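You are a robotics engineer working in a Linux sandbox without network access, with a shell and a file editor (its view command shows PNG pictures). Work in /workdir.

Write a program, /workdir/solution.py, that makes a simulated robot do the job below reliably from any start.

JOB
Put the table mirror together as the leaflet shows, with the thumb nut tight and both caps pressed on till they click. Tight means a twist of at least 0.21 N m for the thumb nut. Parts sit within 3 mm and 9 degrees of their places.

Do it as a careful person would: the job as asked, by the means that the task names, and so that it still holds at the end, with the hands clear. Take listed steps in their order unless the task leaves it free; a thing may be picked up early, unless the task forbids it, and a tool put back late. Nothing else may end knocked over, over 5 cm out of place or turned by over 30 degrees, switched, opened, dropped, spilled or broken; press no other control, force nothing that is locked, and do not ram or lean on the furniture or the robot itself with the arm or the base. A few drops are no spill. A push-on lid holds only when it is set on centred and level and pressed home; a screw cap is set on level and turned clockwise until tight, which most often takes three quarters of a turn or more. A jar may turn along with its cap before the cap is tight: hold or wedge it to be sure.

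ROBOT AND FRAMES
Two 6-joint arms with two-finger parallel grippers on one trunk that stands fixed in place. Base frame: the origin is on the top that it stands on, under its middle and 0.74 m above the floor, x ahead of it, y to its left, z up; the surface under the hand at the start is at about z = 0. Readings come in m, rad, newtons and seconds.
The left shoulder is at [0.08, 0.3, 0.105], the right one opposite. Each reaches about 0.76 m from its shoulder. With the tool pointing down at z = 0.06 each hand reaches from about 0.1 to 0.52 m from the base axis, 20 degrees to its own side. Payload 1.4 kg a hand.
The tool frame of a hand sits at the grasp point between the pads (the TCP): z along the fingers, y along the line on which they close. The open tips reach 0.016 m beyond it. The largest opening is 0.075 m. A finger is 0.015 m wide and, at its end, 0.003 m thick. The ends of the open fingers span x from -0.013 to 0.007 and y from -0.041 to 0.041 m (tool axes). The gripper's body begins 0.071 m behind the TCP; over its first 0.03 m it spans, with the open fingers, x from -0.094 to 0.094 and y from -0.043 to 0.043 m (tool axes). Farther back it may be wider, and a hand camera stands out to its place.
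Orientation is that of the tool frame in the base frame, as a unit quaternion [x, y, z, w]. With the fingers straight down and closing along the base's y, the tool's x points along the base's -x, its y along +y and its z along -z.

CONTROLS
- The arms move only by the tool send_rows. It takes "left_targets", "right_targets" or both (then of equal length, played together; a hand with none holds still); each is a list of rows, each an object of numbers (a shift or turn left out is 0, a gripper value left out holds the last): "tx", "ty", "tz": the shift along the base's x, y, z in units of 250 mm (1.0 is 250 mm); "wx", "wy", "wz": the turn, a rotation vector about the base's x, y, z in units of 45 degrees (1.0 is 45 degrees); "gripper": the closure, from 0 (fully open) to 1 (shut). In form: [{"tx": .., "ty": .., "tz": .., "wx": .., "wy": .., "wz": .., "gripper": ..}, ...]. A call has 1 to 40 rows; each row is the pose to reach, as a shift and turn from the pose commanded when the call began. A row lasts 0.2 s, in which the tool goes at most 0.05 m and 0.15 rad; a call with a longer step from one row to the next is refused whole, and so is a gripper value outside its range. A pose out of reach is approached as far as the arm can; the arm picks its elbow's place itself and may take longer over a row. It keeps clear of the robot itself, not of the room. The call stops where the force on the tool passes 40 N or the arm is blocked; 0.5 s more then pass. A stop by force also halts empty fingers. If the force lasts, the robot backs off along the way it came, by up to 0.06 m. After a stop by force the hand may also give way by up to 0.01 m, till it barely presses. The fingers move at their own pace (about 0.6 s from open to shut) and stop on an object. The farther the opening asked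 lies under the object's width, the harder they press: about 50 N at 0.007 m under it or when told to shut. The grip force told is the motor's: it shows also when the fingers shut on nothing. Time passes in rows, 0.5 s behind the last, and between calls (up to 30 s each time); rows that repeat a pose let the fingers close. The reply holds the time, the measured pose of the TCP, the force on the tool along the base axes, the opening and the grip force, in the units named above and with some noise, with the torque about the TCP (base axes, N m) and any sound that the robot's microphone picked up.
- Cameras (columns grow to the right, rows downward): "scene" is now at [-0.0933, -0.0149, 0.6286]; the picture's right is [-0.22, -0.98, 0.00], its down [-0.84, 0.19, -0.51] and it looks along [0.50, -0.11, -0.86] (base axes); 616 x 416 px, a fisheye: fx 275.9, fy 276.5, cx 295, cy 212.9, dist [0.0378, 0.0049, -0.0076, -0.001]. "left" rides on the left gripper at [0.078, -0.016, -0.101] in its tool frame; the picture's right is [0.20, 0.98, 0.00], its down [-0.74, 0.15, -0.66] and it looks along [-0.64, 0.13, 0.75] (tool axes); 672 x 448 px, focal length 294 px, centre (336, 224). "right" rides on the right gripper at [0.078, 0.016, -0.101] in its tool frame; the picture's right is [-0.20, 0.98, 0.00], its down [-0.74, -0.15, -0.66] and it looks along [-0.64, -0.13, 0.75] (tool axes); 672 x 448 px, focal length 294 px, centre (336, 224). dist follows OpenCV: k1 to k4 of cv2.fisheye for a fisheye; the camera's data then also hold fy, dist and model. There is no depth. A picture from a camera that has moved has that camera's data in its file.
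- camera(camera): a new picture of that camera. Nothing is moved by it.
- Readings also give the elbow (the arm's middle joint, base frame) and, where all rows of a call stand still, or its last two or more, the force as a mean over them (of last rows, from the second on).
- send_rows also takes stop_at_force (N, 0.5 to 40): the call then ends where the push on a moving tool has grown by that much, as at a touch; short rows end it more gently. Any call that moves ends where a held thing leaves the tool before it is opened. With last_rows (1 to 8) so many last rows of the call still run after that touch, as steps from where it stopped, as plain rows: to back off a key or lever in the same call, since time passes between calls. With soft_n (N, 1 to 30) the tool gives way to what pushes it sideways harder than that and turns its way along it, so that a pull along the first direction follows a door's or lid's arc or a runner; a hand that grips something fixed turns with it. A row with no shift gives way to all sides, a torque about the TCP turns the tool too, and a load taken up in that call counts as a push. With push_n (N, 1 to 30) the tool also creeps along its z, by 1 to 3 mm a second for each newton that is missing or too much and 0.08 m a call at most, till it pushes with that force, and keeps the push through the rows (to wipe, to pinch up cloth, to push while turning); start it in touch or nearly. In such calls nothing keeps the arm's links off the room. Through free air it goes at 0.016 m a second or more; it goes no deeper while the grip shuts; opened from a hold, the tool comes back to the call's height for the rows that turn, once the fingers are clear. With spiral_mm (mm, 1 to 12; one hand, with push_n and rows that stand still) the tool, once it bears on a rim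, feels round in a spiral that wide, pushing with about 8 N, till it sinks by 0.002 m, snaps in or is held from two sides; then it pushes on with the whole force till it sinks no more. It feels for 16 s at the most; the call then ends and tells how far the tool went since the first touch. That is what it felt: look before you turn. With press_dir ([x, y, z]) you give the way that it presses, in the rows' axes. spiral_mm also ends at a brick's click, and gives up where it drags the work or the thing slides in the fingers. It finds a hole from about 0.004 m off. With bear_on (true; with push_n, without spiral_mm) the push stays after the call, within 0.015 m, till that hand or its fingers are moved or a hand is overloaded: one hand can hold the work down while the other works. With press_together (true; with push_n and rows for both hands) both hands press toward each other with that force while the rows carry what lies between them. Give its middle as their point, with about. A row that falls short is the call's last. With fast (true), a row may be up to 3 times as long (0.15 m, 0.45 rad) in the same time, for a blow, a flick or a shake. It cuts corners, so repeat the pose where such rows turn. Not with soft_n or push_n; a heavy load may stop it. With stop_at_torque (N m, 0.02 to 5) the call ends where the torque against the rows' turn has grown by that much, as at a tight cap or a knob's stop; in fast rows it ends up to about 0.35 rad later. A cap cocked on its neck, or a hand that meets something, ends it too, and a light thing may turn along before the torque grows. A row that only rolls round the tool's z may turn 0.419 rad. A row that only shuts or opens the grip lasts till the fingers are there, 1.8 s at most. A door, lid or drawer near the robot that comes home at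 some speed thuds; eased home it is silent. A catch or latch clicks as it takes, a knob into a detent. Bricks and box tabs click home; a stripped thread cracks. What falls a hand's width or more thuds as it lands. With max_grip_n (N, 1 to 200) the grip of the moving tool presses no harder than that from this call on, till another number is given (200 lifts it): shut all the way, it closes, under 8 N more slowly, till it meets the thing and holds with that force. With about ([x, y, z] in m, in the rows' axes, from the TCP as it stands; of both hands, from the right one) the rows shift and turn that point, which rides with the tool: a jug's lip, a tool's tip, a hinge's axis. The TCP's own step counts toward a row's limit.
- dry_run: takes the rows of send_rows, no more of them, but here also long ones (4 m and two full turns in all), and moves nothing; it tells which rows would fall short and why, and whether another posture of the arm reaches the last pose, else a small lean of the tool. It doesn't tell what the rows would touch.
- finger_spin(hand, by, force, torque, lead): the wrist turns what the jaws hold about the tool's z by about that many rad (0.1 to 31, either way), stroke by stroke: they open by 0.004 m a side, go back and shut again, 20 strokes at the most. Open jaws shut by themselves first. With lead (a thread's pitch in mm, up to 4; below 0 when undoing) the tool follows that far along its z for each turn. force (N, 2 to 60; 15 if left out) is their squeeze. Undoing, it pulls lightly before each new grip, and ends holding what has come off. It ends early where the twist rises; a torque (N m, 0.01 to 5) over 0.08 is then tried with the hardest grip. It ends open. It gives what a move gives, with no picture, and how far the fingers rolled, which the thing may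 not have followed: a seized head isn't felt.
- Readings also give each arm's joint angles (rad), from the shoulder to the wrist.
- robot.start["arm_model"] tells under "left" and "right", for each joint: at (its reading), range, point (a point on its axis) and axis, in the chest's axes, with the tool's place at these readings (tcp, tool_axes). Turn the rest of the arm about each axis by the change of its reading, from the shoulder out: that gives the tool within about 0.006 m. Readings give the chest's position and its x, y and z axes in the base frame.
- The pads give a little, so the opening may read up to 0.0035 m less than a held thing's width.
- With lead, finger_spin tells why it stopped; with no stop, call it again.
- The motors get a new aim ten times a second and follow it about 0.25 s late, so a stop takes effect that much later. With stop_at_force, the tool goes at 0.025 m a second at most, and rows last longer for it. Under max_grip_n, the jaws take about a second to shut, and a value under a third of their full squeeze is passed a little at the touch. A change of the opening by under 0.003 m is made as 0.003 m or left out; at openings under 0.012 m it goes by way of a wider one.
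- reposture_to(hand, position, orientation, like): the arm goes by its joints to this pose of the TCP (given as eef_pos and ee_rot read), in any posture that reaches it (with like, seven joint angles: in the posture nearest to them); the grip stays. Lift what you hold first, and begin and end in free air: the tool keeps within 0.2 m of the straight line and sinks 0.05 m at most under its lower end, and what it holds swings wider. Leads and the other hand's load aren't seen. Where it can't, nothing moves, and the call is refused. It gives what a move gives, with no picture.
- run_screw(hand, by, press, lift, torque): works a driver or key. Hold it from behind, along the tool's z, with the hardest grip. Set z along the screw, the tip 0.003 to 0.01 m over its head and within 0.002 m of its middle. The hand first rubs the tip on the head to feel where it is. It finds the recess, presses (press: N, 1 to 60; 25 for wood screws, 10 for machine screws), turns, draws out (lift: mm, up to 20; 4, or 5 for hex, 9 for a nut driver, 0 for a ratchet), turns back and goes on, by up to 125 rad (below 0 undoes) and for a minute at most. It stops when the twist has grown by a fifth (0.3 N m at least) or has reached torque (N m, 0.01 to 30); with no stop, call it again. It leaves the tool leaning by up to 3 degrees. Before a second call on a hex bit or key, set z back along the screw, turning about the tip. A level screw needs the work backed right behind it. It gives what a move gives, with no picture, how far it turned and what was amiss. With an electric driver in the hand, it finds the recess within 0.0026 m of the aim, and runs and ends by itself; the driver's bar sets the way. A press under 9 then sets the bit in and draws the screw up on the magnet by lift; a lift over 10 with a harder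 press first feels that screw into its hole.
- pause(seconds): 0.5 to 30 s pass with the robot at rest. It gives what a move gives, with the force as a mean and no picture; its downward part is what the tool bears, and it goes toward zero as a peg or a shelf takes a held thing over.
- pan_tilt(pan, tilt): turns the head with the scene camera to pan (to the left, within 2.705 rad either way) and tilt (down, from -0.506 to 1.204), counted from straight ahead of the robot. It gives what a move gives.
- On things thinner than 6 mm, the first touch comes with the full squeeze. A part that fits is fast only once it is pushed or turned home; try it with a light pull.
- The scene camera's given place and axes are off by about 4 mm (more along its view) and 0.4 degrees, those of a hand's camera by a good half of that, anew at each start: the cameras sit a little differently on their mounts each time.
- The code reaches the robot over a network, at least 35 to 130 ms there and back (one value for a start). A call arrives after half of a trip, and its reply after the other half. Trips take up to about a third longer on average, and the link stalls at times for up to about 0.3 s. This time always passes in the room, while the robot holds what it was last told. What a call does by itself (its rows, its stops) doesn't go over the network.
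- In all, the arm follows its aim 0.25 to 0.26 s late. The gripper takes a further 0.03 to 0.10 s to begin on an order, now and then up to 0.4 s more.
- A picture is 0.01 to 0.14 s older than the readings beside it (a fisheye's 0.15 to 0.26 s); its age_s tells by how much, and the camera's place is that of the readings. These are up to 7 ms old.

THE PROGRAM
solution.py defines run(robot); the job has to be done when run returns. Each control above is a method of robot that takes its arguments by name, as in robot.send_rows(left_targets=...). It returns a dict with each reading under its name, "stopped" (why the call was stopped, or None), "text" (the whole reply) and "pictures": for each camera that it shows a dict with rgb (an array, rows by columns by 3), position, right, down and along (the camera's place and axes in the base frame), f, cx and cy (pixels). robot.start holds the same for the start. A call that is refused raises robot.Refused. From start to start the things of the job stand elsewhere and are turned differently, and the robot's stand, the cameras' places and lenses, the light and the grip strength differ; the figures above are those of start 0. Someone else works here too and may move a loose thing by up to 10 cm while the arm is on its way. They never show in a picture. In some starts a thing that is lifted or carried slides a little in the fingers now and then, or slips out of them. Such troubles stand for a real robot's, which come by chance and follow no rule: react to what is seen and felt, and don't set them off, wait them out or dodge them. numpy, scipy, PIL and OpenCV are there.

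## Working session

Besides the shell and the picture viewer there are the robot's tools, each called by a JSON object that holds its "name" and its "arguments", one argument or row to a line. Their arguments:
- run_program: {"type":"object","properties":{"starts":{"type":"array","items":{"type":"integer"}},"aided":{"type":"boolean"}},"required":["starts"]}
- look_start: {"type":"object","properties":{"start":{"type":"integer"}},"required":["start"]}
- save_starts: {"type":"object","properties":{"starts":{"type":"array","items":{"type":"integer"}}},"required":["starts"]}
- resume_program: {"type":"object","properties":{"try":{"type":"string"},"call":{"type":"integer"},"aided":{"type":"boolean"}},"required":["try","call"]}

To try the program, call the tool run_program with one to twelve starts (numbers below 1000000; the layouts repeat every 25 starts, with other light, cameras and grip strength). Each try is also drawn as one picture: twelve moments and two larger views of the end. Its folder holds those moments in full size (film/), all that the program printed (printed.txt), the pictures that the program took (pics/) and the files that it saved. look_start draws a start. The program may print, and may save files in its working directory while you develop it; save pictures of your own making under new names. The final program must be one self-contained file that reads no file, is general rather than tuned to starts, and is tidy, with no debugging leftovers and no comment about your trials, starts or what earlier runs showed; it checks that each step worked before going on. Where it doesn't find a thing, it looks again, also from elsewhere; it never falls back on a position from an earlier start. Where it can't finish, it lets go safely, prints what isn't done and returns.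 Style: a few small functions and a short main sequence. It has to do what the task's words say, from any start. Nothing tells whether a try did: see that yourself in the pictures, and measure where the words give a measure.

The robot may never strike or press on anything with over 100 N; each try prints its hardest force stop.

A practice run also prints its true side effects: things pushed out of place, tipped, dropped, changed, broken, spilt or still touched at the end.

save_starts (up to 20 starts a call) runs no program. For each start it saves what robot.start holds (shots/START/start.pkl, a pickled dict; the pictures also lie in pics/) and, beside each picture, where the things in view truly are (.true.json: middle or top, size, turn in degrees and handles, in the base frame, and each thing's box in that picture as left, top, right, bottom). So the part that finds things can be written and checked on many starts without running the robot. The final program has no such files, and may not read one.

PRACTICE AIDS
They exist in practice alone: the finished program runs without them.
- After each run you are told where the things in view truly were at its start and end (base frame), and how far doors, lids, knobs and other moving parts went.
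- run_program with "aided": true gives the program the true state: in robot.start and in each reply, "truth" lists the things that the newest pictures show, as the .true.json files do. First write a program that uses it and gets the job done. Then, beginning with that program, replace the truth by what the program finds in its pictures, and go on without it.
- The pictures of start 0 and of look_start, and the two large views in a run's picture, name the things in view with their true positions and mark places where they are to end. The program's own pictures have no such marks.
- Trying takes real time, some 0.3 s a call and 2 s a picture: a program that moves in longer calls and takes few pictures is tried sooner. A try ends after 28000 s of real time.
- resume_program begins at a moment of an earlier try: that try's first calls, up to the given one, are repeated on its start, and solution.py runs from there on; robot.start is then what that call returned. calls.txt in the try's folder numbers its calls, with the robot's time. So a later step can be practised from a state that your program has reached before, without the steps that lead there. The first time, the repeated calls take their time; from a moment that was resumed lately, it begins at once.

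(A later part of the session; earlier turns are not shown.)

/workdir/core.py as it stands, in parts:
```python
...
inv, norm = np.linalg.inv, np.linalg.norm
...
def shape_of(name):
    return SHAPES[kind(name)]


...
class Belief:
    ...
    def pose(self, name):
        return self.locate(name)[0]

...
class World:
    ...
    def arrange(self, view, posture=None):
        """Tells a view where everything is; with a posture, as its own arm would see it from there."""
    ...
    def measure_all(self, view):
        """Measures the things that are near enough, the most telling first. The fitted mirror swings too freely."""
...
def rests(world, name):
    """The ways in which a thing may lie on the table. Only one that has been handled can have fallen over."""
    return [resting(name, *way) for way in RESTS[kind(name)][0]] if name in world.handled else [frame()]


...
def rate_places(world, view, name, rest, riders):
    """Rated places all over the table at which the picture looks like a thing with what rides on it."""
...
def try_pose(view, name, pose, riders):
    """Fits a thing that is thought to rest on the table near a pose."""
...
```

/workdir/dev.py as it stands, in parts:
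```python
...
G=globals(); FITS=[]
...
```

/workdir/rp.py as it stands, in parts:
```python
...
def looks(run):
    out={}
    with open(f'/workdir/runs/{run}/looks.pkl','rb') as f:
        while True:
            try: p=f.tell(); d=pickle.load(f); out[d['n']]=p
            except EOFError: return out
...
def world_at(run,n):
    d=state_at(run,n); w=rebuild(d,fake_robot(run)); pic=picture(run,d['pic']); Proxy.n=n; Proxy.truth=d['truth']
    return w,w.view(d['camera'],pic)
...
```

```bash
cd /workdir && cat src/j_skills.py
```

```text
# ---------------------------------------------------------------- handling

EXITS = np.array([(0, 0, -1), (0.6, 0, -0.8), (1, 0, -0.2), (-0.6, 0, -0.8)])
SUNK = {"crossbar": 4, "nut": 9}  # a part is in once it is less than so many millimetres over its seat; else 5
COARSE, FAIR = spread([2.5, 2.5, 2], [2, 2, 3]), spread([1.6, 1.2, 1.2], [1.5, 1.5, 2.5])


def ranked(costs):
    """Where the finite costs are, the lowest first."""
    return np.argsort(costs, None)[:np.isfinite(costs).sum()]


def choices(world, name, costs):
    """Arms and styles of grasp by rising effort; after setbacks, in a somewhat shuffled order."""
    for k in ranked(costs + world.rng.uniform(0, 0.3 * max(world.setbacks - 1, 0), costs.shape))[:30]:
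        yield world.arms[SIDES[k // costs.shape[1]]], k % costs.shape[1]
    raise Trouble(f"the {name} is out of reach")


def clear_way(room, arm, start, end, name):
    """Whether the hand, open for a part, can go straight from one pose to another."""
    return room.free(arm, arm.solve(line(start, end, 0.008)), 0, gape(name), other=PARK).all()


def doorways(world, arm, tool, name):
    """Poses from which the open hand can go straight to a grasp, and to which it can withdraw."""
    room, exits = Room(world, world.poses()), np.r_[EXITS, [-tool[2, :3]]]
    doors = tool @ frame(np.vstack([exits * depth for depth in (0.04, 0.055, 0.07, 0.085, 0.1, 0.03)]))
    for margin in (12 * MM, 6 * MM, 2 * MM):
        for door in doors[room.free(arm, arm.solve(doors), margin, [0, gape(name), OPEN], other=PARK)]:
            if clear_way(room, arm, tool, door, name):
                yield door


def way_in(world, arm, name, holds):
    """The easiest of these tool poses in a part's frame to which there is a free way, and its doorway; or None."""
    pose = world.belief.pose(name)
    costs = effort(arm, name, pose, holds, lift_for(world, name), Room(world, world.poses(name)))
    return next(((holds[k], door) for k in ranked(costs) for door in doorways(world, arm, pose @ holds[k], name)), None)


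def withdraw(world, arm, name):
    """Opens the fingers and draws the hand back from a part."""
    world.grip(arm, gape(name))
    tool = world.belief.pose(arm.side)
    world.glide(arm, next(doorways(world, arm, tool, name), tool @ frame(-Z * 0.03)))


def seize(world, arm, name):
    """Shuts the fingers, and makes sure that they have the part."""
    world.grip(arm, 0)
    if not -4 < arm.opening / MM - WIDTH[kind(name)] < 5:
        world.unsure.add(name)
        withdraw(world, arm, name)
        raise Trouble(f"the fingers have missed the {name}")


def raised(arm, tool, lift):
    """The pose so far above another, with as much to spare as the arm's reach allows."""
    poses = frame(np.outer(lift + np.array([0, 5, 10, 15]) * MM, Z)) @ tool
    return poses[(arm.room_to_move(arm.solve(poses[1:])) > 0.05).sum()]


def steer(world, arm, mover, goal, tolerance, *needed):
    """Looks and corrects till the tool or its load is at the goal, a function that gives the pose."""
    for looks in range(4):
        if arm.held:
            world.unsettle(arm.held, 1)
        world.look(arm, *needed)
        seen = world.belief.pose(mover)
        for attempt in range(6):
            if (abs(world.offset(mover, goal())) < tolerance * (1 + 0.2 * attempt)).all():
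                if norm(world.offset(mover, seen)[:3]) < (3 + looks) * MM:
                    return
                break
            world.glide(arm, goal() @ world.belief.relate(mover, arm.side)[0])
    raise Trouble(f"the {arm.side} hand does not get to its place")


def reach_for(world, arm, name, holds):
    """Brings the open fingers round a part, in the easiest of these tool poses in its frame."""
    belief = world.belief
    for attempt in range(3):
        way = way_in(world, arm, name, holds)
        if way is None:
            raise Trouble(f"no free way to the {name}")
        hold, door = way
        if attempt and clear_way(Room(world, world.poses()), arm, belief.pose(arm.side), belief.pose(name) @ hold, name):
            break
        world.approach(arm, arm.solve(door), gape(name))
        world.look(arm, name)
    world.glide(arm, frame(Z * MM) @ belief.pose(name) @ hold)
    steer(world, arm, arm.side, lambda: belief.pose(name) @ hold, FAIR, name)
    return hold


def squaring(name, hold):
    """How a part swings between the closing pads till its flats lie on them."""
    flats = GRASPS[kind(name)][0, :, :3, 1] @ hold[:3, :3]
    turn = np.cross(flats[flats[:, 1].argmax()], Y) * (kind(name) in ("column", "nut", "cap"))
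    return PADS @ frame(turn=turn) @ inv(PADS)


def pick(world, name, costs):
    """Takes a part and lifts it clear."""
    belief, styles = world.belief, GRASPS[kind(name)]
    arm, style = next((arm, k) for arm, k in choices(world, name, costs) if way_in(world, arm, name, styles[k]))
    hold, lift = reach_for(world, arm, name, styles[style]), lift_for(world, name)
    world.handled.add(name)
    seize(world, arm, name)
    arm.held, swing = name, squaring(name, hold)
    belief.attach(name, arm.side)
    belief.value[name], hold = swing @ belief.value[name], hold @ inv(swing)
    belief.loosen(name, spread([0.7, 2, 0.7], [3, 1, 3]), hold)
    belief.insist(name, arm.side, hold, spread([9, 0.2, 9], [0.5, 9, 0.5]))
    world.glide(arm, raised(arm, belief.pose(arm.side), lift), pace=0.008)
    world.unsettle(name, 2)
    world.look(arm, name)
    return arm


def carry_effort(world, arm, poses, lift, room=None):
    """Effort of bringing the held part to these poses as it is held, for each turn that it allows."""
    return effort(arm, arm.held, poses[..., None, :, :], turns(arm.held) @ inv(world.belief.value[arm.held]), lift, room)


def bring(world, arm, pose, lift):
    """Carries the held part to above a pose."""
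    costs = carry_effort(world, arm, pose, lift, Room(world, world.poses(arm.held)))
    costs = np.minimum(costs, carry_effort(world, arm, pose, lift) + 2 * BLIND)
    if np.isinf(costs.min()):
        raise Trouble(f"the place for the {arm.held} is out of reach")
    tool = pose @ turns(arm.held)[costs.argmin()] @ inv(world.belief.value[arm.held])
    world.approach(arm, arm.solve(raised(arm, tool, lift)))


def lower(world, arm, goal, way, lag):
    """Lowers the held part bit by bit till it lags so far behind, then eases off."""
    belief, height = world.belief, way + 2 * MM
    tool = goal @ inv(belief.value[arm.held])
    while height > -2.5 * MM and belief.pose(arm.held)[2, 3] - goal[2, 3] < height + lag:
        height = max(height - (4 if height > way - 5 * MM else 10) * MM, -3 * MM)
        world.glide(arm, frame(Z * height) @ tool, pace=0.004, press=True)
    world.glide(arm, belief.pose(arm.side))


def release(world, arm, parent, pose):
    """Lets go of the held part, which should come to rest at this pose, withdraws and looks at it."""
    name, arm.held = arm.held, None
    if parent:
        world.mount(name, parent, inv(world.belief.pose(parent)) @ pose)
    else:
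        world.put(name, pose)
    withdraw(world, arm, name)
    world.look(arm, name)


def set_down(world, arm, spot, rest):
    """Lets go of the held part at one pose on the table, from which it should settle into the other."""
    name = arm.held

    def goal():
        return turned_like(spot, world.belief.pose(name), name)

    bring(world, arm, spot, HOVER)
    steer(world, arm, name, lambda: frame(Z * 8 * MM) @ goal(), COARSE, name)
    lower(world, arm, goal(), 6 * MM, 3 * MM)
    release(world, arm, None, rest)


def insert(world, arm, parent, place, way):
    """Puts the held part into its place, a function that gives the pose, from so far above."""
    name, bases = arm.held, world.belief.lineage(parent)
    fine = spread([0.7, 0.7, 1.6], [1, 1, 0.7 * MM / shape_of(name).radius / DEG])

    def goal():
        return turned_like(place(), world.belief.pose(name), name)

    def sunk():
        error = world.offset(name, goal())
        return norm(error[:2]) < 5 * MM and error[2] < SUNK.get(kind(name), 5) * MM

    bring(world, arm, place(), way + HOVER)
    for _ in range(3):
        world.jostle(0.5)
        steer(world, arm, name, lambda: frame(Z * (way + 3 * MM)) @ goal(), fine, bases[-1], parent, name)
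        lower(world, arm, goal(), way, 5 * MM)
        if not sunk():
            world.command(arm, [{}] * 3, push_n=5, spiral_mm=4, press_dir=[0, 0, -1])
            world.jostle(3)
            world.unsettle(name, 3)
            world.look(arm, bases[-1], name)
        if sunk():
            world.jostle(1)
            return release(world, arm, parent, frame(Z * REST.get(kind(name), 0)) @ place())
        world.rise(arm, way + 5 * MM - world.offset(name, goal())[2])
    raise Trouble(f"the {name} does not go into its place")


def halfway(world, arm, seats=None):
    """Where to let go of the held part and how it then rests, to be taken on to where these efforts apply."""
    name, room, options = arm.held, Room(world, world.poses(arm.held)), [(np.inf,)]
    ways, spare = RESTS[kind(name)]

    def total(places, loose, rest, room=None):
        onward = efforts(world, name, places @ rest, HOVER, room)
        onward = 0 if seats is None else np.minimum(least(onward + seats), least(onward) + 3 * RELAY)
        return carry_effort(world, arm, places @ loose, HOVER, room).min(-1) + onward

    for (tip, yaw), tilt in itertools.product(ways, sorted({0, spare, -spare}, key=abs)):
        loose, rest = resting(name, tip + tilt, yaw), resting(name, tip, yaw)
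        places = spots(world, name, room, np.arange(0, 360 if tip or tilt else 360 / shape_of(name).symmetry, 30), rest)
        places = world.rng.permutation(places[np.isfinite(carry_effort(world, arm, places @ loose, HOVER)).any(-1)])[:600]
        if len(places) and min(option[0] for option in options) > 3 * RELAY:
            places = places[np.argsort(total(places, loose, rest))[:80]]
            costs = total(places, loose, rest, room) + tip / 90 + abs(tilt) / 15
            options.append((costs.min(), places[costs.argmin()] @ loose, places[costs.argmin()] @ rest))
    cost, *poses = min(options, key=lambda option: option[0])
    if np.isinf(cost):
        raise Trouble(f"no free spot for the {name}")
    return poses


def fetch(world, step):
    """Gets a part into a grasp that suits its seat, setting it down on the way where need be."""
    lift, lean = SEATS[step][3] * MM + HOVER, {"nut": 25, "mirror": 60, "post": 55}.get(kind(step), 48) * DEG
    for _ in range(5):
        room = Room(world, world.poses(step))
        seats = seat_efforts(world, step, seat(world, step), room)
        if np.isinf(seats).all():
            raise Trouble(f"the seat of the {step} is out of reach")
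        onward = np.minimum(seats, least(seats) + 1.5 * RELAY)
        arm = world.holder() or pick(world, step, pick_efforts(world, step, world.poses(), thorough=True) + onward)
        if step == "mirror" or (-world.belief.value[step][2, 2] > np.cos(lean)
                                and carry_effort(world, arm, seat(world, step), lift, room).min() < least(seats) + 2 * RELAY):
            return arm
        set_down(world, arm, *halfway(world, arm, seats))
    raise Trouble(f"no grasp of the {step} suits its seat")


# ---------------------------------------------------------------- fastening

TWIST = 0.34  # N m beyond the arm's own friction: safely tight, and well short of stripping the thread
PITCH = 1 * MM / (2 * np.pi)
FINGERTIPS = np.concatenate(grasps("cap", 18, (0, 30, 60), (0, 15, 25, 35, 45), back=6.5)) @ frame(-X * 5 * MM)


def over_nut(world, yaws, heights=0):
    """Tool poses that hold the nut turned by these angles on the foot, and so much higher than now."""
    heights = world.belief.value["nut"][2, 3] + heights
    return world.belief.pose("foot") @ frame(np.multiply.outer(heights, Z), np.multiply.outer(yaws, Z)) @ GRASPS["nut"][0, 0]


def plan_stroke(world):
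    """The arm, the angles at which its clockwise stroke begins and ends, and where its wrist is unrolled."""
    yaws, room, options = np.arange(0, 720, 15) * DEG, Room(world, world.poses("nut")), []
    for side, arm in world.arms.items():
        tools = over_nut(world, yaws)
        costs, rolls = effort(arm, "nut", tools, frame(), HOVER, room), abs(arm.solve(tools)[:, 5])
        for first, count in itertools.product(range(24), (4, 6, 8, 10, 12)):
            span = slice(first, first + count + 1)
            options.append((costs[span].mean() + rolls[span].min() - 0.1 * count, side,
                            yaws[first + count], yaws[first], yaws[span][rolls[span].argmin()]))
    cost, side, *angles = min(options)
    if np.isinf(cost):
        raise Trouble("no hand can turn the nut")
    return world.arms[side], *angles


def on_flats(world, yaw):
    """The nearest angle at which the pads lie on flats of the nut."""
    return yaw + (unframe(world.belief.value["nut"])[5] - yaw + 15 * DEG) % (30 * DEG) - 15 * DEG


def swivel(world, arm, start, end, push=0, pace=0.12, **options):
    """Turns the hand about the nut's axis while pushing down. Gives the reply."""
    yaws = np.linspace(start, end, 2 + int(abs(end - start) / pace))[1:]
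    path = arm.solve(over_nut(world, yaws, (yaws - start) * PITCH * (push > 0)))
    return world.follow(arm, [angles + arm.give(angles, push) for angles in path], press=push > 0, **options)


def let_go_of_nut(world, arm, start):
    """Opens the fingers after a turn that began at this angle. Gives the angle at which it ended."""
    belief, near = world.belief, start - np.pi / 2
    yaw = near - world.offset(arm.side, over_nut(world, near))[5]
    height = max(belief.value["nut"][2, 3] + (yaw - start) * PITCH, seat_on_parent("nut")[2, 3])
    world.mount("nut", "foot", frame(Z * height, Z * yaw))
    swivel(world, arm, yaw, yaw, opening=gape("nut"))
    belief.loosen("foot", spread([1, 1, 0], [0, 0, 3]))
    world.unsettle("crossbar", 1)
    return yaw


def cinch(world, arm, start, yaw):
    """Turns the nut in small steps while feeling the twist. Gives the last angle and whether it is tight."""
    def step(k, push):
        return swivel(world, arm, yaw - 2 * DEG * (k - 1), yaw - 2 * DEG * k, push)[arm.side + "_moment"][2]

    swivel(world, arm, start, yaw + 10 * DEG)
    friction = np.mean([step(k, 0) for k in range(-4, 1)][1:])
    world.grip(arm, 0)
    for k in range(24):
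        twist = step(k, min(6 + 0.6 * k, 14)) - friction
        if twist > TWIST or k > 7 and twist < 0.08:
            break
    return let_go_of_nut(world, arm, yaw), twist > TWIST


def tighten(world):
    """Runs the nut down stroke by stroke, and tightens it."""
    def above_seat():
        return world.offset("nut", seat(world, "nut"))[2]

    arm, first, last, unrolled = plan_stroke(world)
    yaw = on_flats(world, first - 10 * DEG)
    reach_for(world, arm, "nut", inv(world.belief.pose("nut")) @ over_nut(world, np.array([yaw])))
    for stroke in range(int(10 * 2 * np.pi / (first - last))):
        seize(world, arm, "nut")
        swivel(world, arm, yaw, yaw, 4)
        pace = 0.07 if above_seat() < 2.5 * MM else 0.12
        stopped = swivel(world, arm, yaw, last, 4, pace, stop_at_torque=0.2)["stopped"]
        yaw, tight = let_go_of_nut(world, arm, yaw), False
        if stopped or stroke % 3 == 0:
            world.look(arm, "foot", "nut")
        if stopped and above_seat() < 3 * MM:
            yaw, tight = cinch(world, arm, yaw, on_flats(world, unrolled + 10 * DEG))
        if tight:
            withdraw(world, arm, "nut")
            return world.look(arm, "foot")
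        end, yaw = yaw, on_flats(world, first - 10 * DEG)
        swivel(world, arm, end, yaw)
    raise Trouble("the nut does not get tight")


def press_home(world, name):
    """Presses a cap down with the shut fingers till it clicks."""
    belief, room = world.belief, Room(world, world.poses(name))
    costs = np.array([effort(arm, name, belief.pose(name), FINGERTIPS, 2 * HOVER, room) for arm in world.arms.values()])
    parked = [[norm(arm.angles() - PARK) < 0.1] for arm in world.arms.values()]
    arm, k = next(choices(world, name, costs + 0.3 * np.array(parked)))
    world.approach(arm, arm.solve(frame(Z * 2 * HOVER) @ belief.pose(name) @ FINGERTIPS[k]), 0)
    steer(world, arm, arm.side, lambda: frame(Z * 5 * MM) @ belief.pose(name) @ FINGERTIPS[k], FAIR, "foot", name)
    touch = belief.pose(name) @ FINGERTIPS[k]
    world.glide(arm, frame(-Z * 2 * MM) @ touch, pace=0.003, press=True)
    for force in range(7, 36, 4):
        if not world.clicked:
            world.follow(arm, [arm.solve(touch) + arm.give(arm.solve(touch), force)], press=True)
    world.follow(arm, [arm.solve(touch)])
    world.rise(arm, 2 * HOVER)
    world.jostle(1)
    if not world.clicked:
        world.unsure.add(name)
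        raise Trouble(f"the {name} has not clicked")
```

```bash
cd /workdir && cat dev.py build.py lg.sh rp.py
```

```text
import pickle,time,threading,os,sys,gzip
np.set_printoptions(precision=2,suppress=True,linewidth=170)
def truth_objs(truth):
    out={}; posts=[]; cnt={}
    for t in truth:
        n=t['name'].split()[-1]; c=np.array(t['centre'],float); R=Z*t['yaw']*DEG
        if n!='mirror': c[2]=0.008 if n=='post' else 0
        else: c[2]=0.080; out['rack']=frame([c[0],c[1],0],R)
        if n=='post': posts.append(c); Rp=R
        if n in('post','cap'): cnt[n]=cnt.get(n,0)+1; n=f'{n} {cnt[n]}'
        out[n]=frame(c,R)
    if len(posts)==2: out['holder']=frame([*np.mean(posts,0)[:2],0],Rp)
    return out
def overlay(view,names=None,sc=2,extra={}):
    im=cv2.resize(view.rgb.astype(np.uint8),None,fx=sc,fy=sc,interpolation=cv2.INTER_CUBIC)
    for n,T in {**view.things,**extra}.items():
        if n.split()[0] in('palm','finger','stand') or (names and n not in names): continue
        P,N,rim=view.outline(n,T)[:3]
        for u,r in zip(view.project(carry(T,P)),rim):
            x,y=((u+0.5)*sc-0.5).round().astype(int); cv2.rectangle(im,(x,y),(x+(sc>2),y+(sc>2)),(0,255,0) if r else (255,0,255),-1)
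    return im
def from_truth(w,things,noise=None):
    for n,T in truth_objs(things).items():
        if n in STORED: continue
        sy=shape_of(n).symmetry; w.put(n,T,spread([3,3,0.1],[0.1,0.1,{12:10,4:30}.get(sy,3)])); w.missing.discard(n); w.places.append(T[:3,3])
T00=time.time(); W=[]; WALL=collections.Counter(); SAVE=[False]
def watchdog(sec):
    def bye(): print('WATCHDOG',flush=True); os._exit(1)
    t=threading.Timer(sec,bye); t.daemon=True; t.start()
def six(x): return '['+' '.join(f'{v:.1f}' for v in x*np.r_[[1e3]*3,[1/DEG]*3])+']'
def say(*a): print(f'[{Proxy.n}]',*[six(x) if isinstance(x,np.ndarray) and x.shape==(6,) else x for x in a],flush=True)
def log(*a):
    if W: flush(W[0])
    say(*a)
class Proxy:
    n=0; pics=0; truth=None
    def __init__(s,robot): s.r=robot; s.start=robot.start; s.Refused=robot.Refused
    def __getattr__(s,k):
        f=getattr(s.r,k)
        def g(**kw):
            t0=time.time(); Proxy.n+=1
            try: o=f(**kw)
            except s.Refused as e: log('REFUSED',str(e)[:300]); raise
            WALL[k]+=time.time()-t0; WALL['n '+k]+=1
            if k=='camera': Proxy.truth=o.get('truth'); Proxy.pics+=1
            else: s.last=o
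            t=o.get('text','')
            if k not in('camera','dry_run'):
                extra=[l for l in t.split('\n') if l and not re.match(r'(t|left_.*|right_.*|chest.*|head.*|truth.*):',l) and 'joints allow' not in l and 'stops so far' not in l]
                if o.get('stopped') or extra: log(k,'STOP' if o.get('stopped') else '',' | '.join(extra)[:400])
            return o
        return g
def state(w):
    b=w.belief
    return dict(n=Proxy.n,b=(b.value,b.parent,b.rows,b.cov),w={k:v for k,v in w.__dict__.items() if k not in('robot','belief','arms','last_view','extra','grip')},arms={s:{k:v for k,v in a.__dict__.items() if k!='belief'} for s,a in w.arms.items()})
def checkpoint(w,label,**extra):
    if SAVE[0]: pickle.dump({**state(w),**extra},gzip.open(f'ck_{Proxy.n:03d}.pkl','wb',1)); log('CHECKPOINT',label,f'{time.time()-T00:.0f}s')
def rebuild(d,robot=None):
    w=World.__new__(World); w.__dict__.update(d['w']); w.robot=robot; b=w.belief=Belief(); b.value,b.parent,b.rows,b.cov=d['b']; w.arms={}
    for s,v in d['arms'].items(): a=Arm.__new__(Arm); a.__dict__.update(v); a.belief=b; w.arms[s]=b.arms[s]=a
    w.extra=d; return w
def restore(robot,path):
    d=pickle.load(gzip.open(path)); w=rebuild(d,robot); Proxy.n=d['n']
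    if robot:
        q=[a.q for a in w.arms.values()]
        if 'left_eef_pos' in robot.start: w.take(robot.start)
        log('restored',[((a.q-x)*1e3).round().tolist() for a,x in zip(w.arms.values(),q)])
    return w
def wrap(owner,name):
    def deco(f):
        old=owner[name] if isinstance(owner,dict) else getattr(owner,name)
        g=lambda *a,**k:f(old,*a,**k)
        owner.__setitem__(name,g) if isinstance(owner,dict) else setattr(owner,name,g)
    return deco
G=globals(); FITS=[]
def short(n): return n[:3]+(n[-1] if ' ' in n else '')
@wrap(View,'fit')
def _(f,*a):
    r=f(*a); FITS.append(r); return r
@wrap(World,'measure')
def _(f,w,view,name):
    FITS.clear(); r=f(w,view,name); fit=max(filter(None,FITS),key=lambda x:x.share,default=None)
    if r is not None: view.notes=getattr(view,'notes',[])+[f"{'' if r else '!'}{short(name)} {fit.share*99:.0f}/{fit.count}"+('' if r or name not in view.things else f' p{view.presence(name):.1f}')]
    return r
def truth_error(w,name,truth):
    if name not in w.poses() or name in FIXED: return ''
    P=w.belief.pose(name); pts=shape_of(name).points; c=carry(P,(pts.min(0)+pts.max(0))[None]/2)[0]
    ts=[t for t in truth if t['name'].split()[-1]==kind(name)]
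    if not ts: return ''
    t=min(ts,key=lambda t:norm(t['centre']-c)); e=(c-t['centre'])*1e3; arc=360/shape_of(name).symmetry
    dy=(np.degrees(np.arctan2(P[1,0],P[0,0]))-t['yaw']+arc/2)%arc-arc/2
    return f"{short(name)}({e[0]:.0f},{e[1]:.0f},{e[2]:.0f} y{dy:.0f} t{np.degrees(np.arccos(min(P[2,2],1))):.0f}/{t['tilt']})"
def flush(w):
    v=w.__dict__.pop('last_view',None)
    if v is not None:
        e=' '.join(filter(None,[truth_error(w,n,v.truth) for n in getattr(v,'needed',[])])) if v.truth else ''
        print(f'[{v.n}] look',v.camera[0],' '.join(getattr(v,'notes',[])),'|',e,flush=True)
@wrap(World,'view')
def _(f,w,*a):
    flush(w); v=w.last_view=f(w,*a); v.n=Proxy.n; v.truth=Proxy.truth; W[:]=[w]
    if SAVE[0]:
        with open('looks.pkl','ab') as o: pickle.dump({**state(w),'camera':a[0],'pic':Proxy.pics,'truth':Proxy.truth},o)
    return v
@wrap(World,'look')
def _(f,w,arm,*needed):
    try: return f(w,arm,*needed)
    finally:
        if hasattr(w,'last_view'): w.last_view.needed=list(dict.fromkeys(needed)); flush(w)
@wrap(G,'best_guess')
def _(f,w,view,name,decoys):
    s,T=f(w,view,name,decoys)
    if s>0.4: say('guess',view.camera[0],name,round(s,2),'' if T is None else f'{T[:2,3]} up{T[2,2]:.0f}')
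    return s,T
@wrap(G,'search')
def _(f,w):
    checkpoint(w,next((s for s in STEPS if s not in w.done),'')); return f(w)
@wrap(G,'steer')
def _(f,w,arm,mover,goal,*a):
    n=Proxy.n; f(w,arm,mover,goal,*a); log('steered',mover,w.offset(mover,goal()),Proxy.n-n,'calls')
@wrap(G,'lower')
def _(f,w,arm,goal,way,lag):
    f(w,arm,goal,way,lag); log('lowered',arm.held,w.offset(arm.held,goal))
@wrap(G,'choices')
def _(f,w,name,costs):
    for arm,k in f(w,name,costs): log('choice',arm.side,k,f'{costs[SIDES.index(arm.side),k]:.1f}'); yield arm,k
@wrap(G,'seize')
def _(f,w,arm,name):
    g=w.grip
    def grip(a,o):
        g(a,o)
        if o==0 and not -4<a.opening/MM-WIDTH[kind(name)]<5: log('shut at',a.opening*1e3)
    w.grip=grip
    try: f(w,arm,name)
    finally: del w.grip
@wrap(World,'rise')
def _(f,w,arm,h):
    if h==0.02 and sys._getframe(2).f_code.co_name=='travel': log('NO ROUTE, rising')
    return f(w,arm,h)
@wrap(G,'reach_for')
def _(f,w,arm,name,holds):
    w.hold=h=f(w,arm,name,holds); log('at',name,f'pitch {np.degrees(np.arcsin(-h[2,0])):.0f} roll {np.degrees(np.arcsin(h[2,1])):.0f} up {h[2,2]:.1f}'); return h
@wrap(G,'pick')
def _(f,w,name,costs):
    arm=f(w,name,costs); log('in hand',name,unframe(w.belief.value[name]@w.hold),f'w{arm.opening*1e3:.1f}'); return arm
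@wrap(G,'release')
def _(f,w,arm,parent,pose):
    name=arm.held; f(w,arm,parent,pose); log('released',name,parent,w.offset(name,pose))
@wrap(G,'choose_site')
def _(f,w):
    s=f(w); log('site',unframe(s)); return s
@wrap(G,'halfway')
def _(f,w,*a):
    s=f(w,*a); log('halfway',unframe(s[0]),unframe(s[1])); return s
@wrap(G,'let_go_of_nut')
def _(f,w,arm,start):
    y=f(w,arm,start); log('stroke',f'{(y-start)/DEG:.0f}',f"z{w.offset('nut',seat(w,'nut'))[2]*1e3:.1f}",'M',*MOM); MOM.clear(); return y
MOM=[]
@wrap(G,'swivel')
def _(f,w,arm,start,end,*a,**k):
    r=f(w,arm,start,end,*a,**k)
    if end<start: MOM.append(r[arm.side+'_moment'][2])
    return r
@wrap(Trouble,'__init__')
def _(f,s,*a):
    import traceback; f(s,*a); log('TROUBLE',*a,'@','>'.join(x.name for x in traceback.extract_stack() if x.name not in('_','<lambda>','<module>'))[-90:])
@wrap(G,'run')
def _(f,robot):
    watchdog(1500); SAVE[0]=True; f(Proxy(robot)); log('end',f'{time.time()-T00:.0f}s cpu {time.process_time():.0f}',{k:round(v) for k,v in WALL.items()})
import sys,glob
src=''.join(open(f).read() for f in sorted(glob.glob('/workdir/src/[a-z]_*.py')))
open('/workdir/core.py','w').write(src.rstrip()+'\n')
if len(sys.argv)>1:
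    extra='' if sys.argv[1]=='final' else '\n\n'+''.join(open('/workdir/'+f).read()+'\n' for f in sys.argv[1:])
    open('/workdir/solution.py','w').write(src.rstrip()+'\n'+extra)
#!/bin/sh
# lg.sh RUN from to : log lines by call number
awk -v a=$2 -v b=$3 '{ if (match($0,/^\[[0-9]+\]/)) n=substr($0,2,RLENGTH-2)+0; if (n>=a && n<=b && $0 !~ /send_rows  stops so far[^|]*$/) print }' runs/$1/printed.txt | sed 's/@ .*assemble>/@ /' | cut -c1-${4:-190}
"""replay helpers: load(run) -> dict n->state ; world_at(run,n) -> (w, view, pic)"""
import sys,json,glob,time
exec(open('/workdir/core.py').read()+open('/workdir/dev.py').read())
from PIL import Image
import functools
@functools.lru_cache(4)
def looks(run):
    out={}
    with open(f'/workdir/runs/{run}/looks.pkl','rb') as f:
        while True:
            try: p=f.tell(); d=pickle.load(f); out[d['n']]=p
            except EOFError: return out
def state_at(run,n):
    with open(f'/workdir/runs/{run}/looks.pkl','rb') as f: f.seek(looks(run)[n]); return pickle.load(f)
def picture(run,k):
    fs=[f for f in sorted(glob.glob(f'/workdir/runs/{run}/pics/*.png')) if not f.split('/')[-1].startswith('000_')]
    return pic_file(fs[k-1])
def pic_file(f):
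    j=json.load(open(f[:-4]+'.json')); j['rgb']=np.array(Image.open(f).convert('RGB')); j['file']=f; return j
def fake_robot(run):
    class R:
        start={'pictures':{c:pic_file(f'/workdir/runs/{run}/pics/000_{c}.png') for c in('left','right','scene')}}
        class Refused(Exception): pass
    return R
def world_at(run,n):
    d=state_at(run,n); w=rebuild(d,fake_robot(run)); pic=picture(run,d['pic']); Proxy.n=n; Proxy.truth=d['truth']
    return w,w.view(d['camera'],pic)
def crop(view,name,sc=5,half=45,names=None,extra={}):
    u=view.project(view.things[name][None,:3,3])[0].round().astype(int); im=overlay(view,names,sc,extra); raw=overlay(view,['x'],sc)
    def c(i): i=np.pad(i,((half*sc,)*2,(half*sc,)*2,(0,0))); x,y=np.clip(u,0,np.array(view.rgb.shape[1::-1])-1); return i[y*sc:(y+2*half)*sc,x*sc:(x+2*half)*sc]
    return np.vstack([c(raw),c(im)])
def show(ims,f='/tmp/a.png'): Image.fromarray(np.hstack(ims) if isinstance(ims,list) else ims).save(f)
def why(w,arm,angles,opening,margin=0.002,load=None):
    """which tests of Room.free fail"""
    out=[]; angles=angles[None]
    for n,p in {**w.poses(arm.held),'walls':None}.items():
        room=Room(w,{} if p is None else {n:p})
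        if p is not None: room.maps[room.maps==1000]=0
        pts=carry(arm.tool_at(angles),np.vstack([(FINGER_POINTS + Y * width / 2) * [1, sign, 1] for width in np.ravel(opening) for sign in (-1, 1)]))
        m,r=arm.balls(angles); a=(room.above(pts,np.array([[margin]]))-margin+2*MM)[0]
        if a.min()<0: out.append(f'{n}: finger {a.min()*1e3:.0f} {(a<0).sum()}')
        for wide, deep in ((0.6, 1), (0.85, 0.8), (1, 0.53)):
            a=(room.above(m[:,4:],wide*(r[4:]+margin))-deep*(r[4:]+margin))[0]
            if a.min()<0: out.append(f'{n}: balls {np.flatnonzero(a<0)+4} {a.min()*1e3:.0f}')
    m,r=arm.balls(angles); own=(norm(m[:,16:,None]-m[:,None,:6],axis=-1).min(2)-r[0]-r[16:])[0]
    return out,f'own {own.min()*1e3:.0f}',f'lee {arm.room_to_move(angles)[0]:.3f}'
```

```bash
cd /workdir && ls runs | tail -16; grep -h -A3 "lowered cap" runs/02[67]*/printed.txt | grep -v "^--" | cut -c1-200 | head -120; cat t_det.py
```

```text
024_start5
025_start11
025_start2
026_start101
026_start103
026_start112
026_start114
027_start104
027_start106
027_start107
027_start108
027_start109
027_start126
027_start128
027_start137
028_start0
[321] lowered cap 1 [-1.4 0.5 2.4 0.7 0.8 -0.2]
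[324] look r pos1 99/90 foo 94/189 cro 86/158 pos2 82/88 cap1 85/157 col 86/33 nut 80/26 | 
[324] released cap 1 post 1 [-0.7 -0.2 0.1 0.5 -0.2 -0.3]
[324] choice right 10 0.8
[387] lowered cap 2 [1.1 0.1 4.7 0.3 -0.6 0.4]
[390] look r foo 87/128 cro 79/63 cap2 81/162 col 84/41 | 
[390] released cap 2 None [-2.9 1.6 0.0 0.0 -0.0 -0.7]
[390] choice right 1 2.4
[412] lowered cap 2 [-0.8 1.5 0.8 0.0 0.8 -0.7]
[415] look r pos2 91/88 hol 94/100 cap2 93/137 | 
[415] released cap 2 post 2 [-1.0 -0.5 -0.5 0.4 -0.3 -0.7]
[415] choice right 49 0.7
[315] lowered cap 1 [0.3 -2.7 9.8 0.4 -0.5 0.1]
[316] send_rows  the left tool went since the first touch: [-0.0012, -0.0023, -0.0005]
[317] look l pos1 85/81 !cap1 65/46 p0.7 cap1 70/46 | 
[319] look l pos1 89/80 cap1 75/49 | 
[340] lowered cap 1 [-0.3 2.3 -0.4 0.0 -0.9 0.0]
[343] look l hol 73/129 cap1 91/190 | 
[343] released cap 1 None [1.0 0.8 -0.0 0.0 0.0 -0.3]
[343] choice left 0 9.5
[373] lowered cap 1 [-1.2 2.9 -1.5 -0.9 -1.0 -0.2]
[376] look l hol 94/55 cap1 85/148 | 
[376] released cap 1 None [-0.0 2.3 -3.6 -0.9 0.0 -0.0]
[376] choice left 10 11.9
[394] lowered cap 1 [-0.2 0.5 1.5 0.4 -0.7 0.2]
[397] look l foo 86/83 cro 75/96 cap1 90/138 col 74/32 cap2 79/63 | 
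[397] released cap 1 None [0.0 0.5 2.2 0.1 0.0 -0.0]
[397] choice left 6 11.1
[310] lowered cap 1 [-0.2 0.3 3.0 1.3 -1.2 -0.2]
[313] look r pos1 92/112 foo 95/150 cro 81/139 pos2 85/49 cap1 80/135 col 87/36 nut 89/31 | 
[313] released cap 1 post 1 [-0.5 0.0 0.3 -0.1 -0.4 0.1]
[313] choice right 53 0.9
[343] lowered cap 2 [0.3 -0.3 10.2 0.8 0.1 0.0]
[344] send_rows  the right tool went since the first touch: [-0.0011, -0.0007, -0.0017]
[345] look r pos2 99/67 cap2 84/49 | 
[348] look r pos2 94/41 !cap2 60/101 p0.7 hol 79/105 cap2 64/103 | 
[374] lowered cap 1 [-1.4 2.5 8.3 1.4 0.6 0.2]
[375] send_rows  the right tool went since the first touch: [0.0002, 0.0003, -0.0007]
[376] look r pos1 71/132 foo 72/137 cro 71/111 cap1 68/98 col 75/48 !nut 64/35 p0.4 | 
[378] look r pos1 82/145 foo 91/144 cro 68/117 cap1 65/103 col 80/46 nut 73/32 | 
[395] lowered cap 1 [-2.4 3.2 8.6 1.6 0.8 0.3]
[396] send_rows  the right tool went since the first touch: [0.0002, 0.0007, 0.0006]
[397] look r pos1 93/110 foo 96/108 cro 90/166 pos2 77/34 cap1 65/112 col 78/49 !nut 28/38 p0.3 | 
[399] look r pos1 92/108 foo 98/112 cro 94/90 cap1 66/123 col 84/47 !nut 37/38 p0.3 | 
[414] lowered cap 1 [0.6 2.1 1.7 1.6 -0.5 0.3]
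[417] look r pos1 94/177 foo 94/149 cro 88/129 pos2 79/78 cap1 74/148 col 72/33 nut 75/29 | 
[417] released cap 1 post 1 [-1.1 1.0 0.5 0.1 -1.1 0.1]
[417] choice right 14 0.9
[449] lowered cap 2 [-2.2 2.5 9.0 2.1 0.6 0.8]
[450] send_rows  the right tool went since the first touch: [-0.0003, 0.0008, 0.0004]
[451] look r pos2 97/164 cap2 70/42 | 
[453] look r cro 92/15 pos2 91/173 cap2 72/44 | 
[470] lowered cap 2 [-1.1 2.7 6.7 2.2 0.2 0.5]
[471] send_rows  the right tool went since the first touch: [-0.0002, 0.0012, 0.0003]
[472] look r pos2 96/76 cap2 81/44 | 
[474] look r cro 99/17 pos2 89/102 cap2 80/44 | 
[494] lowered cap 2 [-0.8 3.3 0.7 0.9 0.0 -0.3]
[497] look r pos2 87/90 cap2 91/134 | 
[497] released cap 2 post 2 [-2.9 0.2 -1.2 0.6 -0.5 -0.1]
[497] choice right 10 0.9
[341] lowered cap 1 [0.6 0.5 1.9 0.5 0.0 -0.4]
[344] look r pos1 99/74 hol 85/125 cap1 85/151 cap2 92/84 | 
[344] released cap 1 post 1 [0.1 -0.1 0.3 0.1 -0.2 -0.1]
[344] choice right 8 0.9
[372] lowered cap 2 [0.9 0.9 1.9 1.2 0.6 0.0]
[375] look r pos2 88/126 foo 96/140 cro 84/121 pos1 85/64 cap2 82/154 col 73/31 !nut 67/26 p0.5 cap1 79/30 | 
[375] released cap 2 post 2 [1.1 0.4 -0.1 -0.1 0.7 0.4]
[375] choice right 16 1.0
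import sys,json,gzip,glob
from core import *
exec(open('dev.py').read())
KITS={"holder":{"post 1":frame([0.033,0,0.008]),"post 2":frame([-0.033,0,0.008])},"rack":{"mirror":frame([0,0,0.08])}}
def candidates(w,view,name):
    shape,back=shape_of(name),inv(w.belief.pose(view.camera))
    radius=norm(shape.paint[:,:2],axis=1).max(); step=shape.grain*0.8 if shape.grain>0.0041 else 0.004
    count=int(2*np.pi/shape.symmetry*radius/step/1.5)+1 if shape.symmetry<12 else 1
    grid=np.mgrid[-0.1:0.8:step,-0.6:0.6:step,0:1].reshape(3,-1).T
    grid=grid[view.inside(view.project(carry(back,grid)))&(carry(back,grid)[:,2]>0.03)]
    if 'leaflet' in w.parts: grid=grid[carry(inv(w.belief.pose('leaflet')),grid)[:,1]<0.08]
    kit=KITS.get(name,{}); raters={n:view.rater(n) for n in (name,*kit)}; found=[]
    for turn in spin(np.arange(count)*2*np.pi/shape.symmetry/count):
        places=grid[grid@turn[:3,1]>0.2] if name=='leaflet' else grid
        if not len(places): continue
        shifts=places@back[:3,:3].T; r=raters[name](back@turn,shifts); live=r>0.1
        if kit: r[live]=(r[live]+np.mean([raters[n](back@turn@T,shifts[live]) for n,T in kit.items()],0)); r/=2
        found+=[(r[k],frame(places[k])@turn) for k in np.argsort(-r)[:60] if r[k]>0.1]
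    found.sort(key=lambda f:-f[0]); out=[]
    while found and len(out)<4:
        r,T=found[0]; found=[f for f in found if norm((f[1]-T)[:3,3])>3*step]
        doubt=np.diag(spread([step/MM,step/MM,0.1],[0.1,0.1,min(step/radius/DEG,10)])**2)
        things=view.things; view.things={**things,**{n:back@T@M for n,M in kit.items()}}
        fit=view.fit(name,back@T,doubt,back@T); view.things=things
        share=fit[0] if fit else 0
        out.append((r,share,inv(back)@fit[1] if fit else T,step))
    return out
for s in eval(sys.argv[1]):
    d=pickle.load(gzip.open(glob.glob(f'runs/*_start{s}/survey.pkl')[0]))
    class R: start=d['start']
    th={}
    for t in d['start']['truth']+sum([x['truth'] or [] for x in d['shots']],[]): th[t['name'],round(t['centre'][0]*50),round(t['centre'][1]*50)]=t
    TO=truth_objs(list({(k[0],k[1]//1 if 'cap' in k[0] else 0,k[2] if 'post' in k[0] else 0):v for k,v in th.items()}.values()))
    w=World(R); b=w.belief; x=d['shots'][0]; w.take(x['last']); v=w.view('scene',x['pic']); o=[]; t0=time.time()
    for n in ('leaflet','foot','rack','holder','crossbar','column','cap 1','cap 2','nut'):
        C=candidates(w,v,n); G=[G for m,G in TO.items() if kind(m)==kind(n) and not any(norm((b.pose(p)-G)[:3,3])<0.02 for p in w.parts if kind(p)==kind(n))]
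        err=lambda T:min([norm((T-g)[:2,3]) for g in G]+[9])
        good=[c for c in C if err(c[2])<0.03]; bad=[c for c in C if err(c[2])>0.05]; f=lambda L:'%2.0f,%2.0f'%tuple(np.array(max(L,key=lambda c:c[0]+c[1])[:2])*99) if L else '-----'
        o.append(f"{n[:3]} {f(good)}/{f(bad)}")
        if n=='nut' and bad: o[-1]+=str(max(bad,key=lambda c:c[0]+c[1])[2][:2,3])
        if good:
            T=max(good,key=lambda c:c[0]+c[1])[2]; o[-1]+=f' {err(T)*1e3:2.0f}'
            b.define(n,T,spread([10,10,0.1],[0.1,0.1,{12:10,4:20}.get(shape_of(n).symmetry,5)])); w.parts.append(n)
            for m,M in KITS.get(n,{}).items(): b.define(m,M,spread(0.5,1),n); w.parts.append(m)
            w.arrange(v)
    print(f'{s:2d} {time.time()-t0:.0f}s','|'.join(o))
    cv2.imwrite(f'/tmp/det{s}.png',(overlay(v)*(1+cv2.resize(v.cover(),None,fx=2,fy=2)[...,None]*[0.3,0,0.3])).clip(0,255)[...,::-1])
```

```bash
cd /workdir && python build.py && cat > t_guess.py <<'EOF'
from rp import *
G['flush']=lambda w:None
out=[]
runs=sorted(glob.glob('runs/02[67]_*'))[int(sys.argv[1])::2]
for run in runs:
    run=run.split('/')[1]; ns=list(looks(run))
    for n in ns[4:22:2]+ns[22::9]:
        try: w,v=world_at(run,n)
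        except Exception as e: continue
        if w.missing & {'leaflet','foot','rack','holder'}: continue
        w.measure_all(v)
        for name in ('column','cap 1','nut'):
            if name in w.missing or name in w.unsure: continue
            T=w.belief.pose(name); ontable=w.belief.parent[name] is None
            if ontable: w.missing.add(name); w.arrange(v)
            h=set(w.handled); w.handled.add(name)
            things=v.things; 
            if not ontable: v.things={k:x for k,x in things.items()}
            for j,rest in enumerate(rests(w,name)):
                found=rate_places(w,v,name,rest,{}); k=0
                while found and k<3:
                    rating,place,rest=max(found,key=lambda o:o[0]); found=[o for o in found if norm((o[1]-place)[:3,3])>3*shape_of(name).grain]; k+=1
                    if rating<0.3: break
                    fit=try_pose(v,name,place@rest,{}); P=v.pose@fit.pose; d=norm((place-T)[:2,3])
                    out.append((run,n,v.camera[0],name,j,bool(ontable and d<0.025),round(rating,2),round(fit.share,2),int(fit.count),P[:2,3].round(3).tolist(),round(norm(fit.pose[:3,3]),2)))
            w.handled=h; w.missing.discard(name); w.arrange(v)
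    pickle.dump(out,open(f'/tmp/guess{sys.argv[1]}.pkl','wb'))
EOF
export OMP_NUM_THREADS=1; (timeout 900 python t_guess.py 0 > /tmp/g0.txt 2>&1 &); (timeout 900 python t_guess.py 1 > /tmp/g1.txt 2>&1 &); sleep 20; cat /tmp/g0.txt /tmp/g1.txt | tail; cat ed.py; cat mock.py
```

```text
def sub(f,a,b,n=1):
    f='/workdir/src/'+f if '/' not in f else f
    s=open(f).read(); assert s.count(a)==n,(f,a,s.count(a)); open(f,'w').write(s.replace(a,b))
"""kinematic dry run of the whole job on the known layouts"""
import sys,json,time,core
src=open('core.py').read()+open('dev.py').read(); exec(src)
from scipy.spatial import cKDTree
L=json.load(open('layouts.json')); VERB='v' in sys.argv[2:]
class Refused(Exception): pass
def clearance(w,arm,path,opening):
    poses=w.poses(arm.held); worst=(9,'')
    for n,T in poses.items():
        if n not in TREES: TREES[n]=cKDTree(shape_of(n).points)
        m,r=arm.balls(path); B=inv(T)
        d=(TREES[n].query(carry(B,m[:,4:].reshape(-1,3)))[0].reshape(len(path),-1)-r[4:]).min()
        worst=min(worst,(d,n))
    return worst
TREES={}
def follow(w,arm,path,opening=None,press=False,**o):
    path=np.array(path); Proxy.n+=1
    if arm.room_to_move(path).min()<0: NOTES.append('limit')
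    c=clearance(w,arm,path,opening)
    if c[0]<0.001: NOTES.append(f'near {c[1]} {c[0]*1e3:.0f}')
    q=path[-1]-arm.bend(path[-1])
    for _ in range(2): q=path[-1]-arm.bend(q)
    arm.q=q
    if opening is not None: arm.opening=opening
    if press and arm.opening==0: w.clicked=True
    stop='stop_at_torque' in o and w.offset('nut',seat(w,'nut'))[2]<1e-3
    return {'stopped':stop,arm.side+'_moment':[0,0,0.5*press]}
def grip(w,arm,opening):
    if opening==0:
        n=min(w.poses(*FIXED),key=lambda n:norm(carry(w.belief.pose(n),shape_of(n).points)-(w.belief.pose(arm.side)@PADS)[:3,3],axis=1).min()+0.02*(n in w.done or n not in STEPS[:len(w.done)+1]))
        opening=WIDTH[kind(n)]*MM
    arm.opening=opening
World.follow=follow; World.grip=grip; World.look=lambda *a:None
World.command=lambda w,*a,**k:NOTES.append('spiral')
search=lambda w:None
_say=say
def say(*a):
    if VERB: _say(*a)
    if a[0] in('TROUBLE','halfway','NO ROUTE, rising'): NOTES.append(a[-1] if len(a)<2 else a[0] if a[0]=='halfway' else a[1])
    if a[0]=='at': NOTES.append(short(a[1])+a[2].split()[1]+('r'+a[2].split()[3] if a[2].split()[3] not in('0','-0') else ''))
    if a[0]=='steered' and 'cap' in a[1] and W0[0].belief.pose(a[1])[2,3]>0.1: NOTES.append('IN' if (inv(seat(W0[0],a[1]))@W0[0].belief.pose(W0[0].holder().side))[0,0]>0 else 'out')
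    if a[0]=='site': NOTES.append(str((a[1][:2]*1e3).round()))
def world_for(s):
    st=pickle.load(open(f'shots/{s}/start.pkl','rb'))
    class R: start=st
    R.Refused=Refused
    th=list(L[str(s)]); names=[t['name'] for t in th]
    if 'leaflet' not in names: th.append(dict(name='leaflet',centre=[0.61,-0.1,0],yaw=-90))
    if 'thumb nut' not in names: th.append(dict(name='nut',centre=[0.45,-0.35,0],yaw=0))
    if names.count('post cap')<2: th.append(dict(name='cap',centre=[0.514,-0.254,0] if s==9 else [0.48,-0.2,0],yaw=0))
    w=World(R); from_truth(w,th)
    for arm in w.arms.values(): follow(w,arm,[PARK])
    return w
NOTES=[]; W0=[]
if __name__=='__main__':
  for s in eval(sys.argv[1]):
    w=world_for(s); W0[:]=[w]; NOTES.clear(); t=time.time(); Proxy.n=0
    if not VERB: G['print']=lambda *a,**k:None
    assemble(w)
    try: w.park()
    except Trouble: pass
    G.pop('print',None); print(s,f'{time.time()-t:.0f}s',__import__('resource').getrusage(0).ru_maxrss>>10,'MB',len(w.done),Proxy.n,'|'.join(NOTES),flush=True)
```

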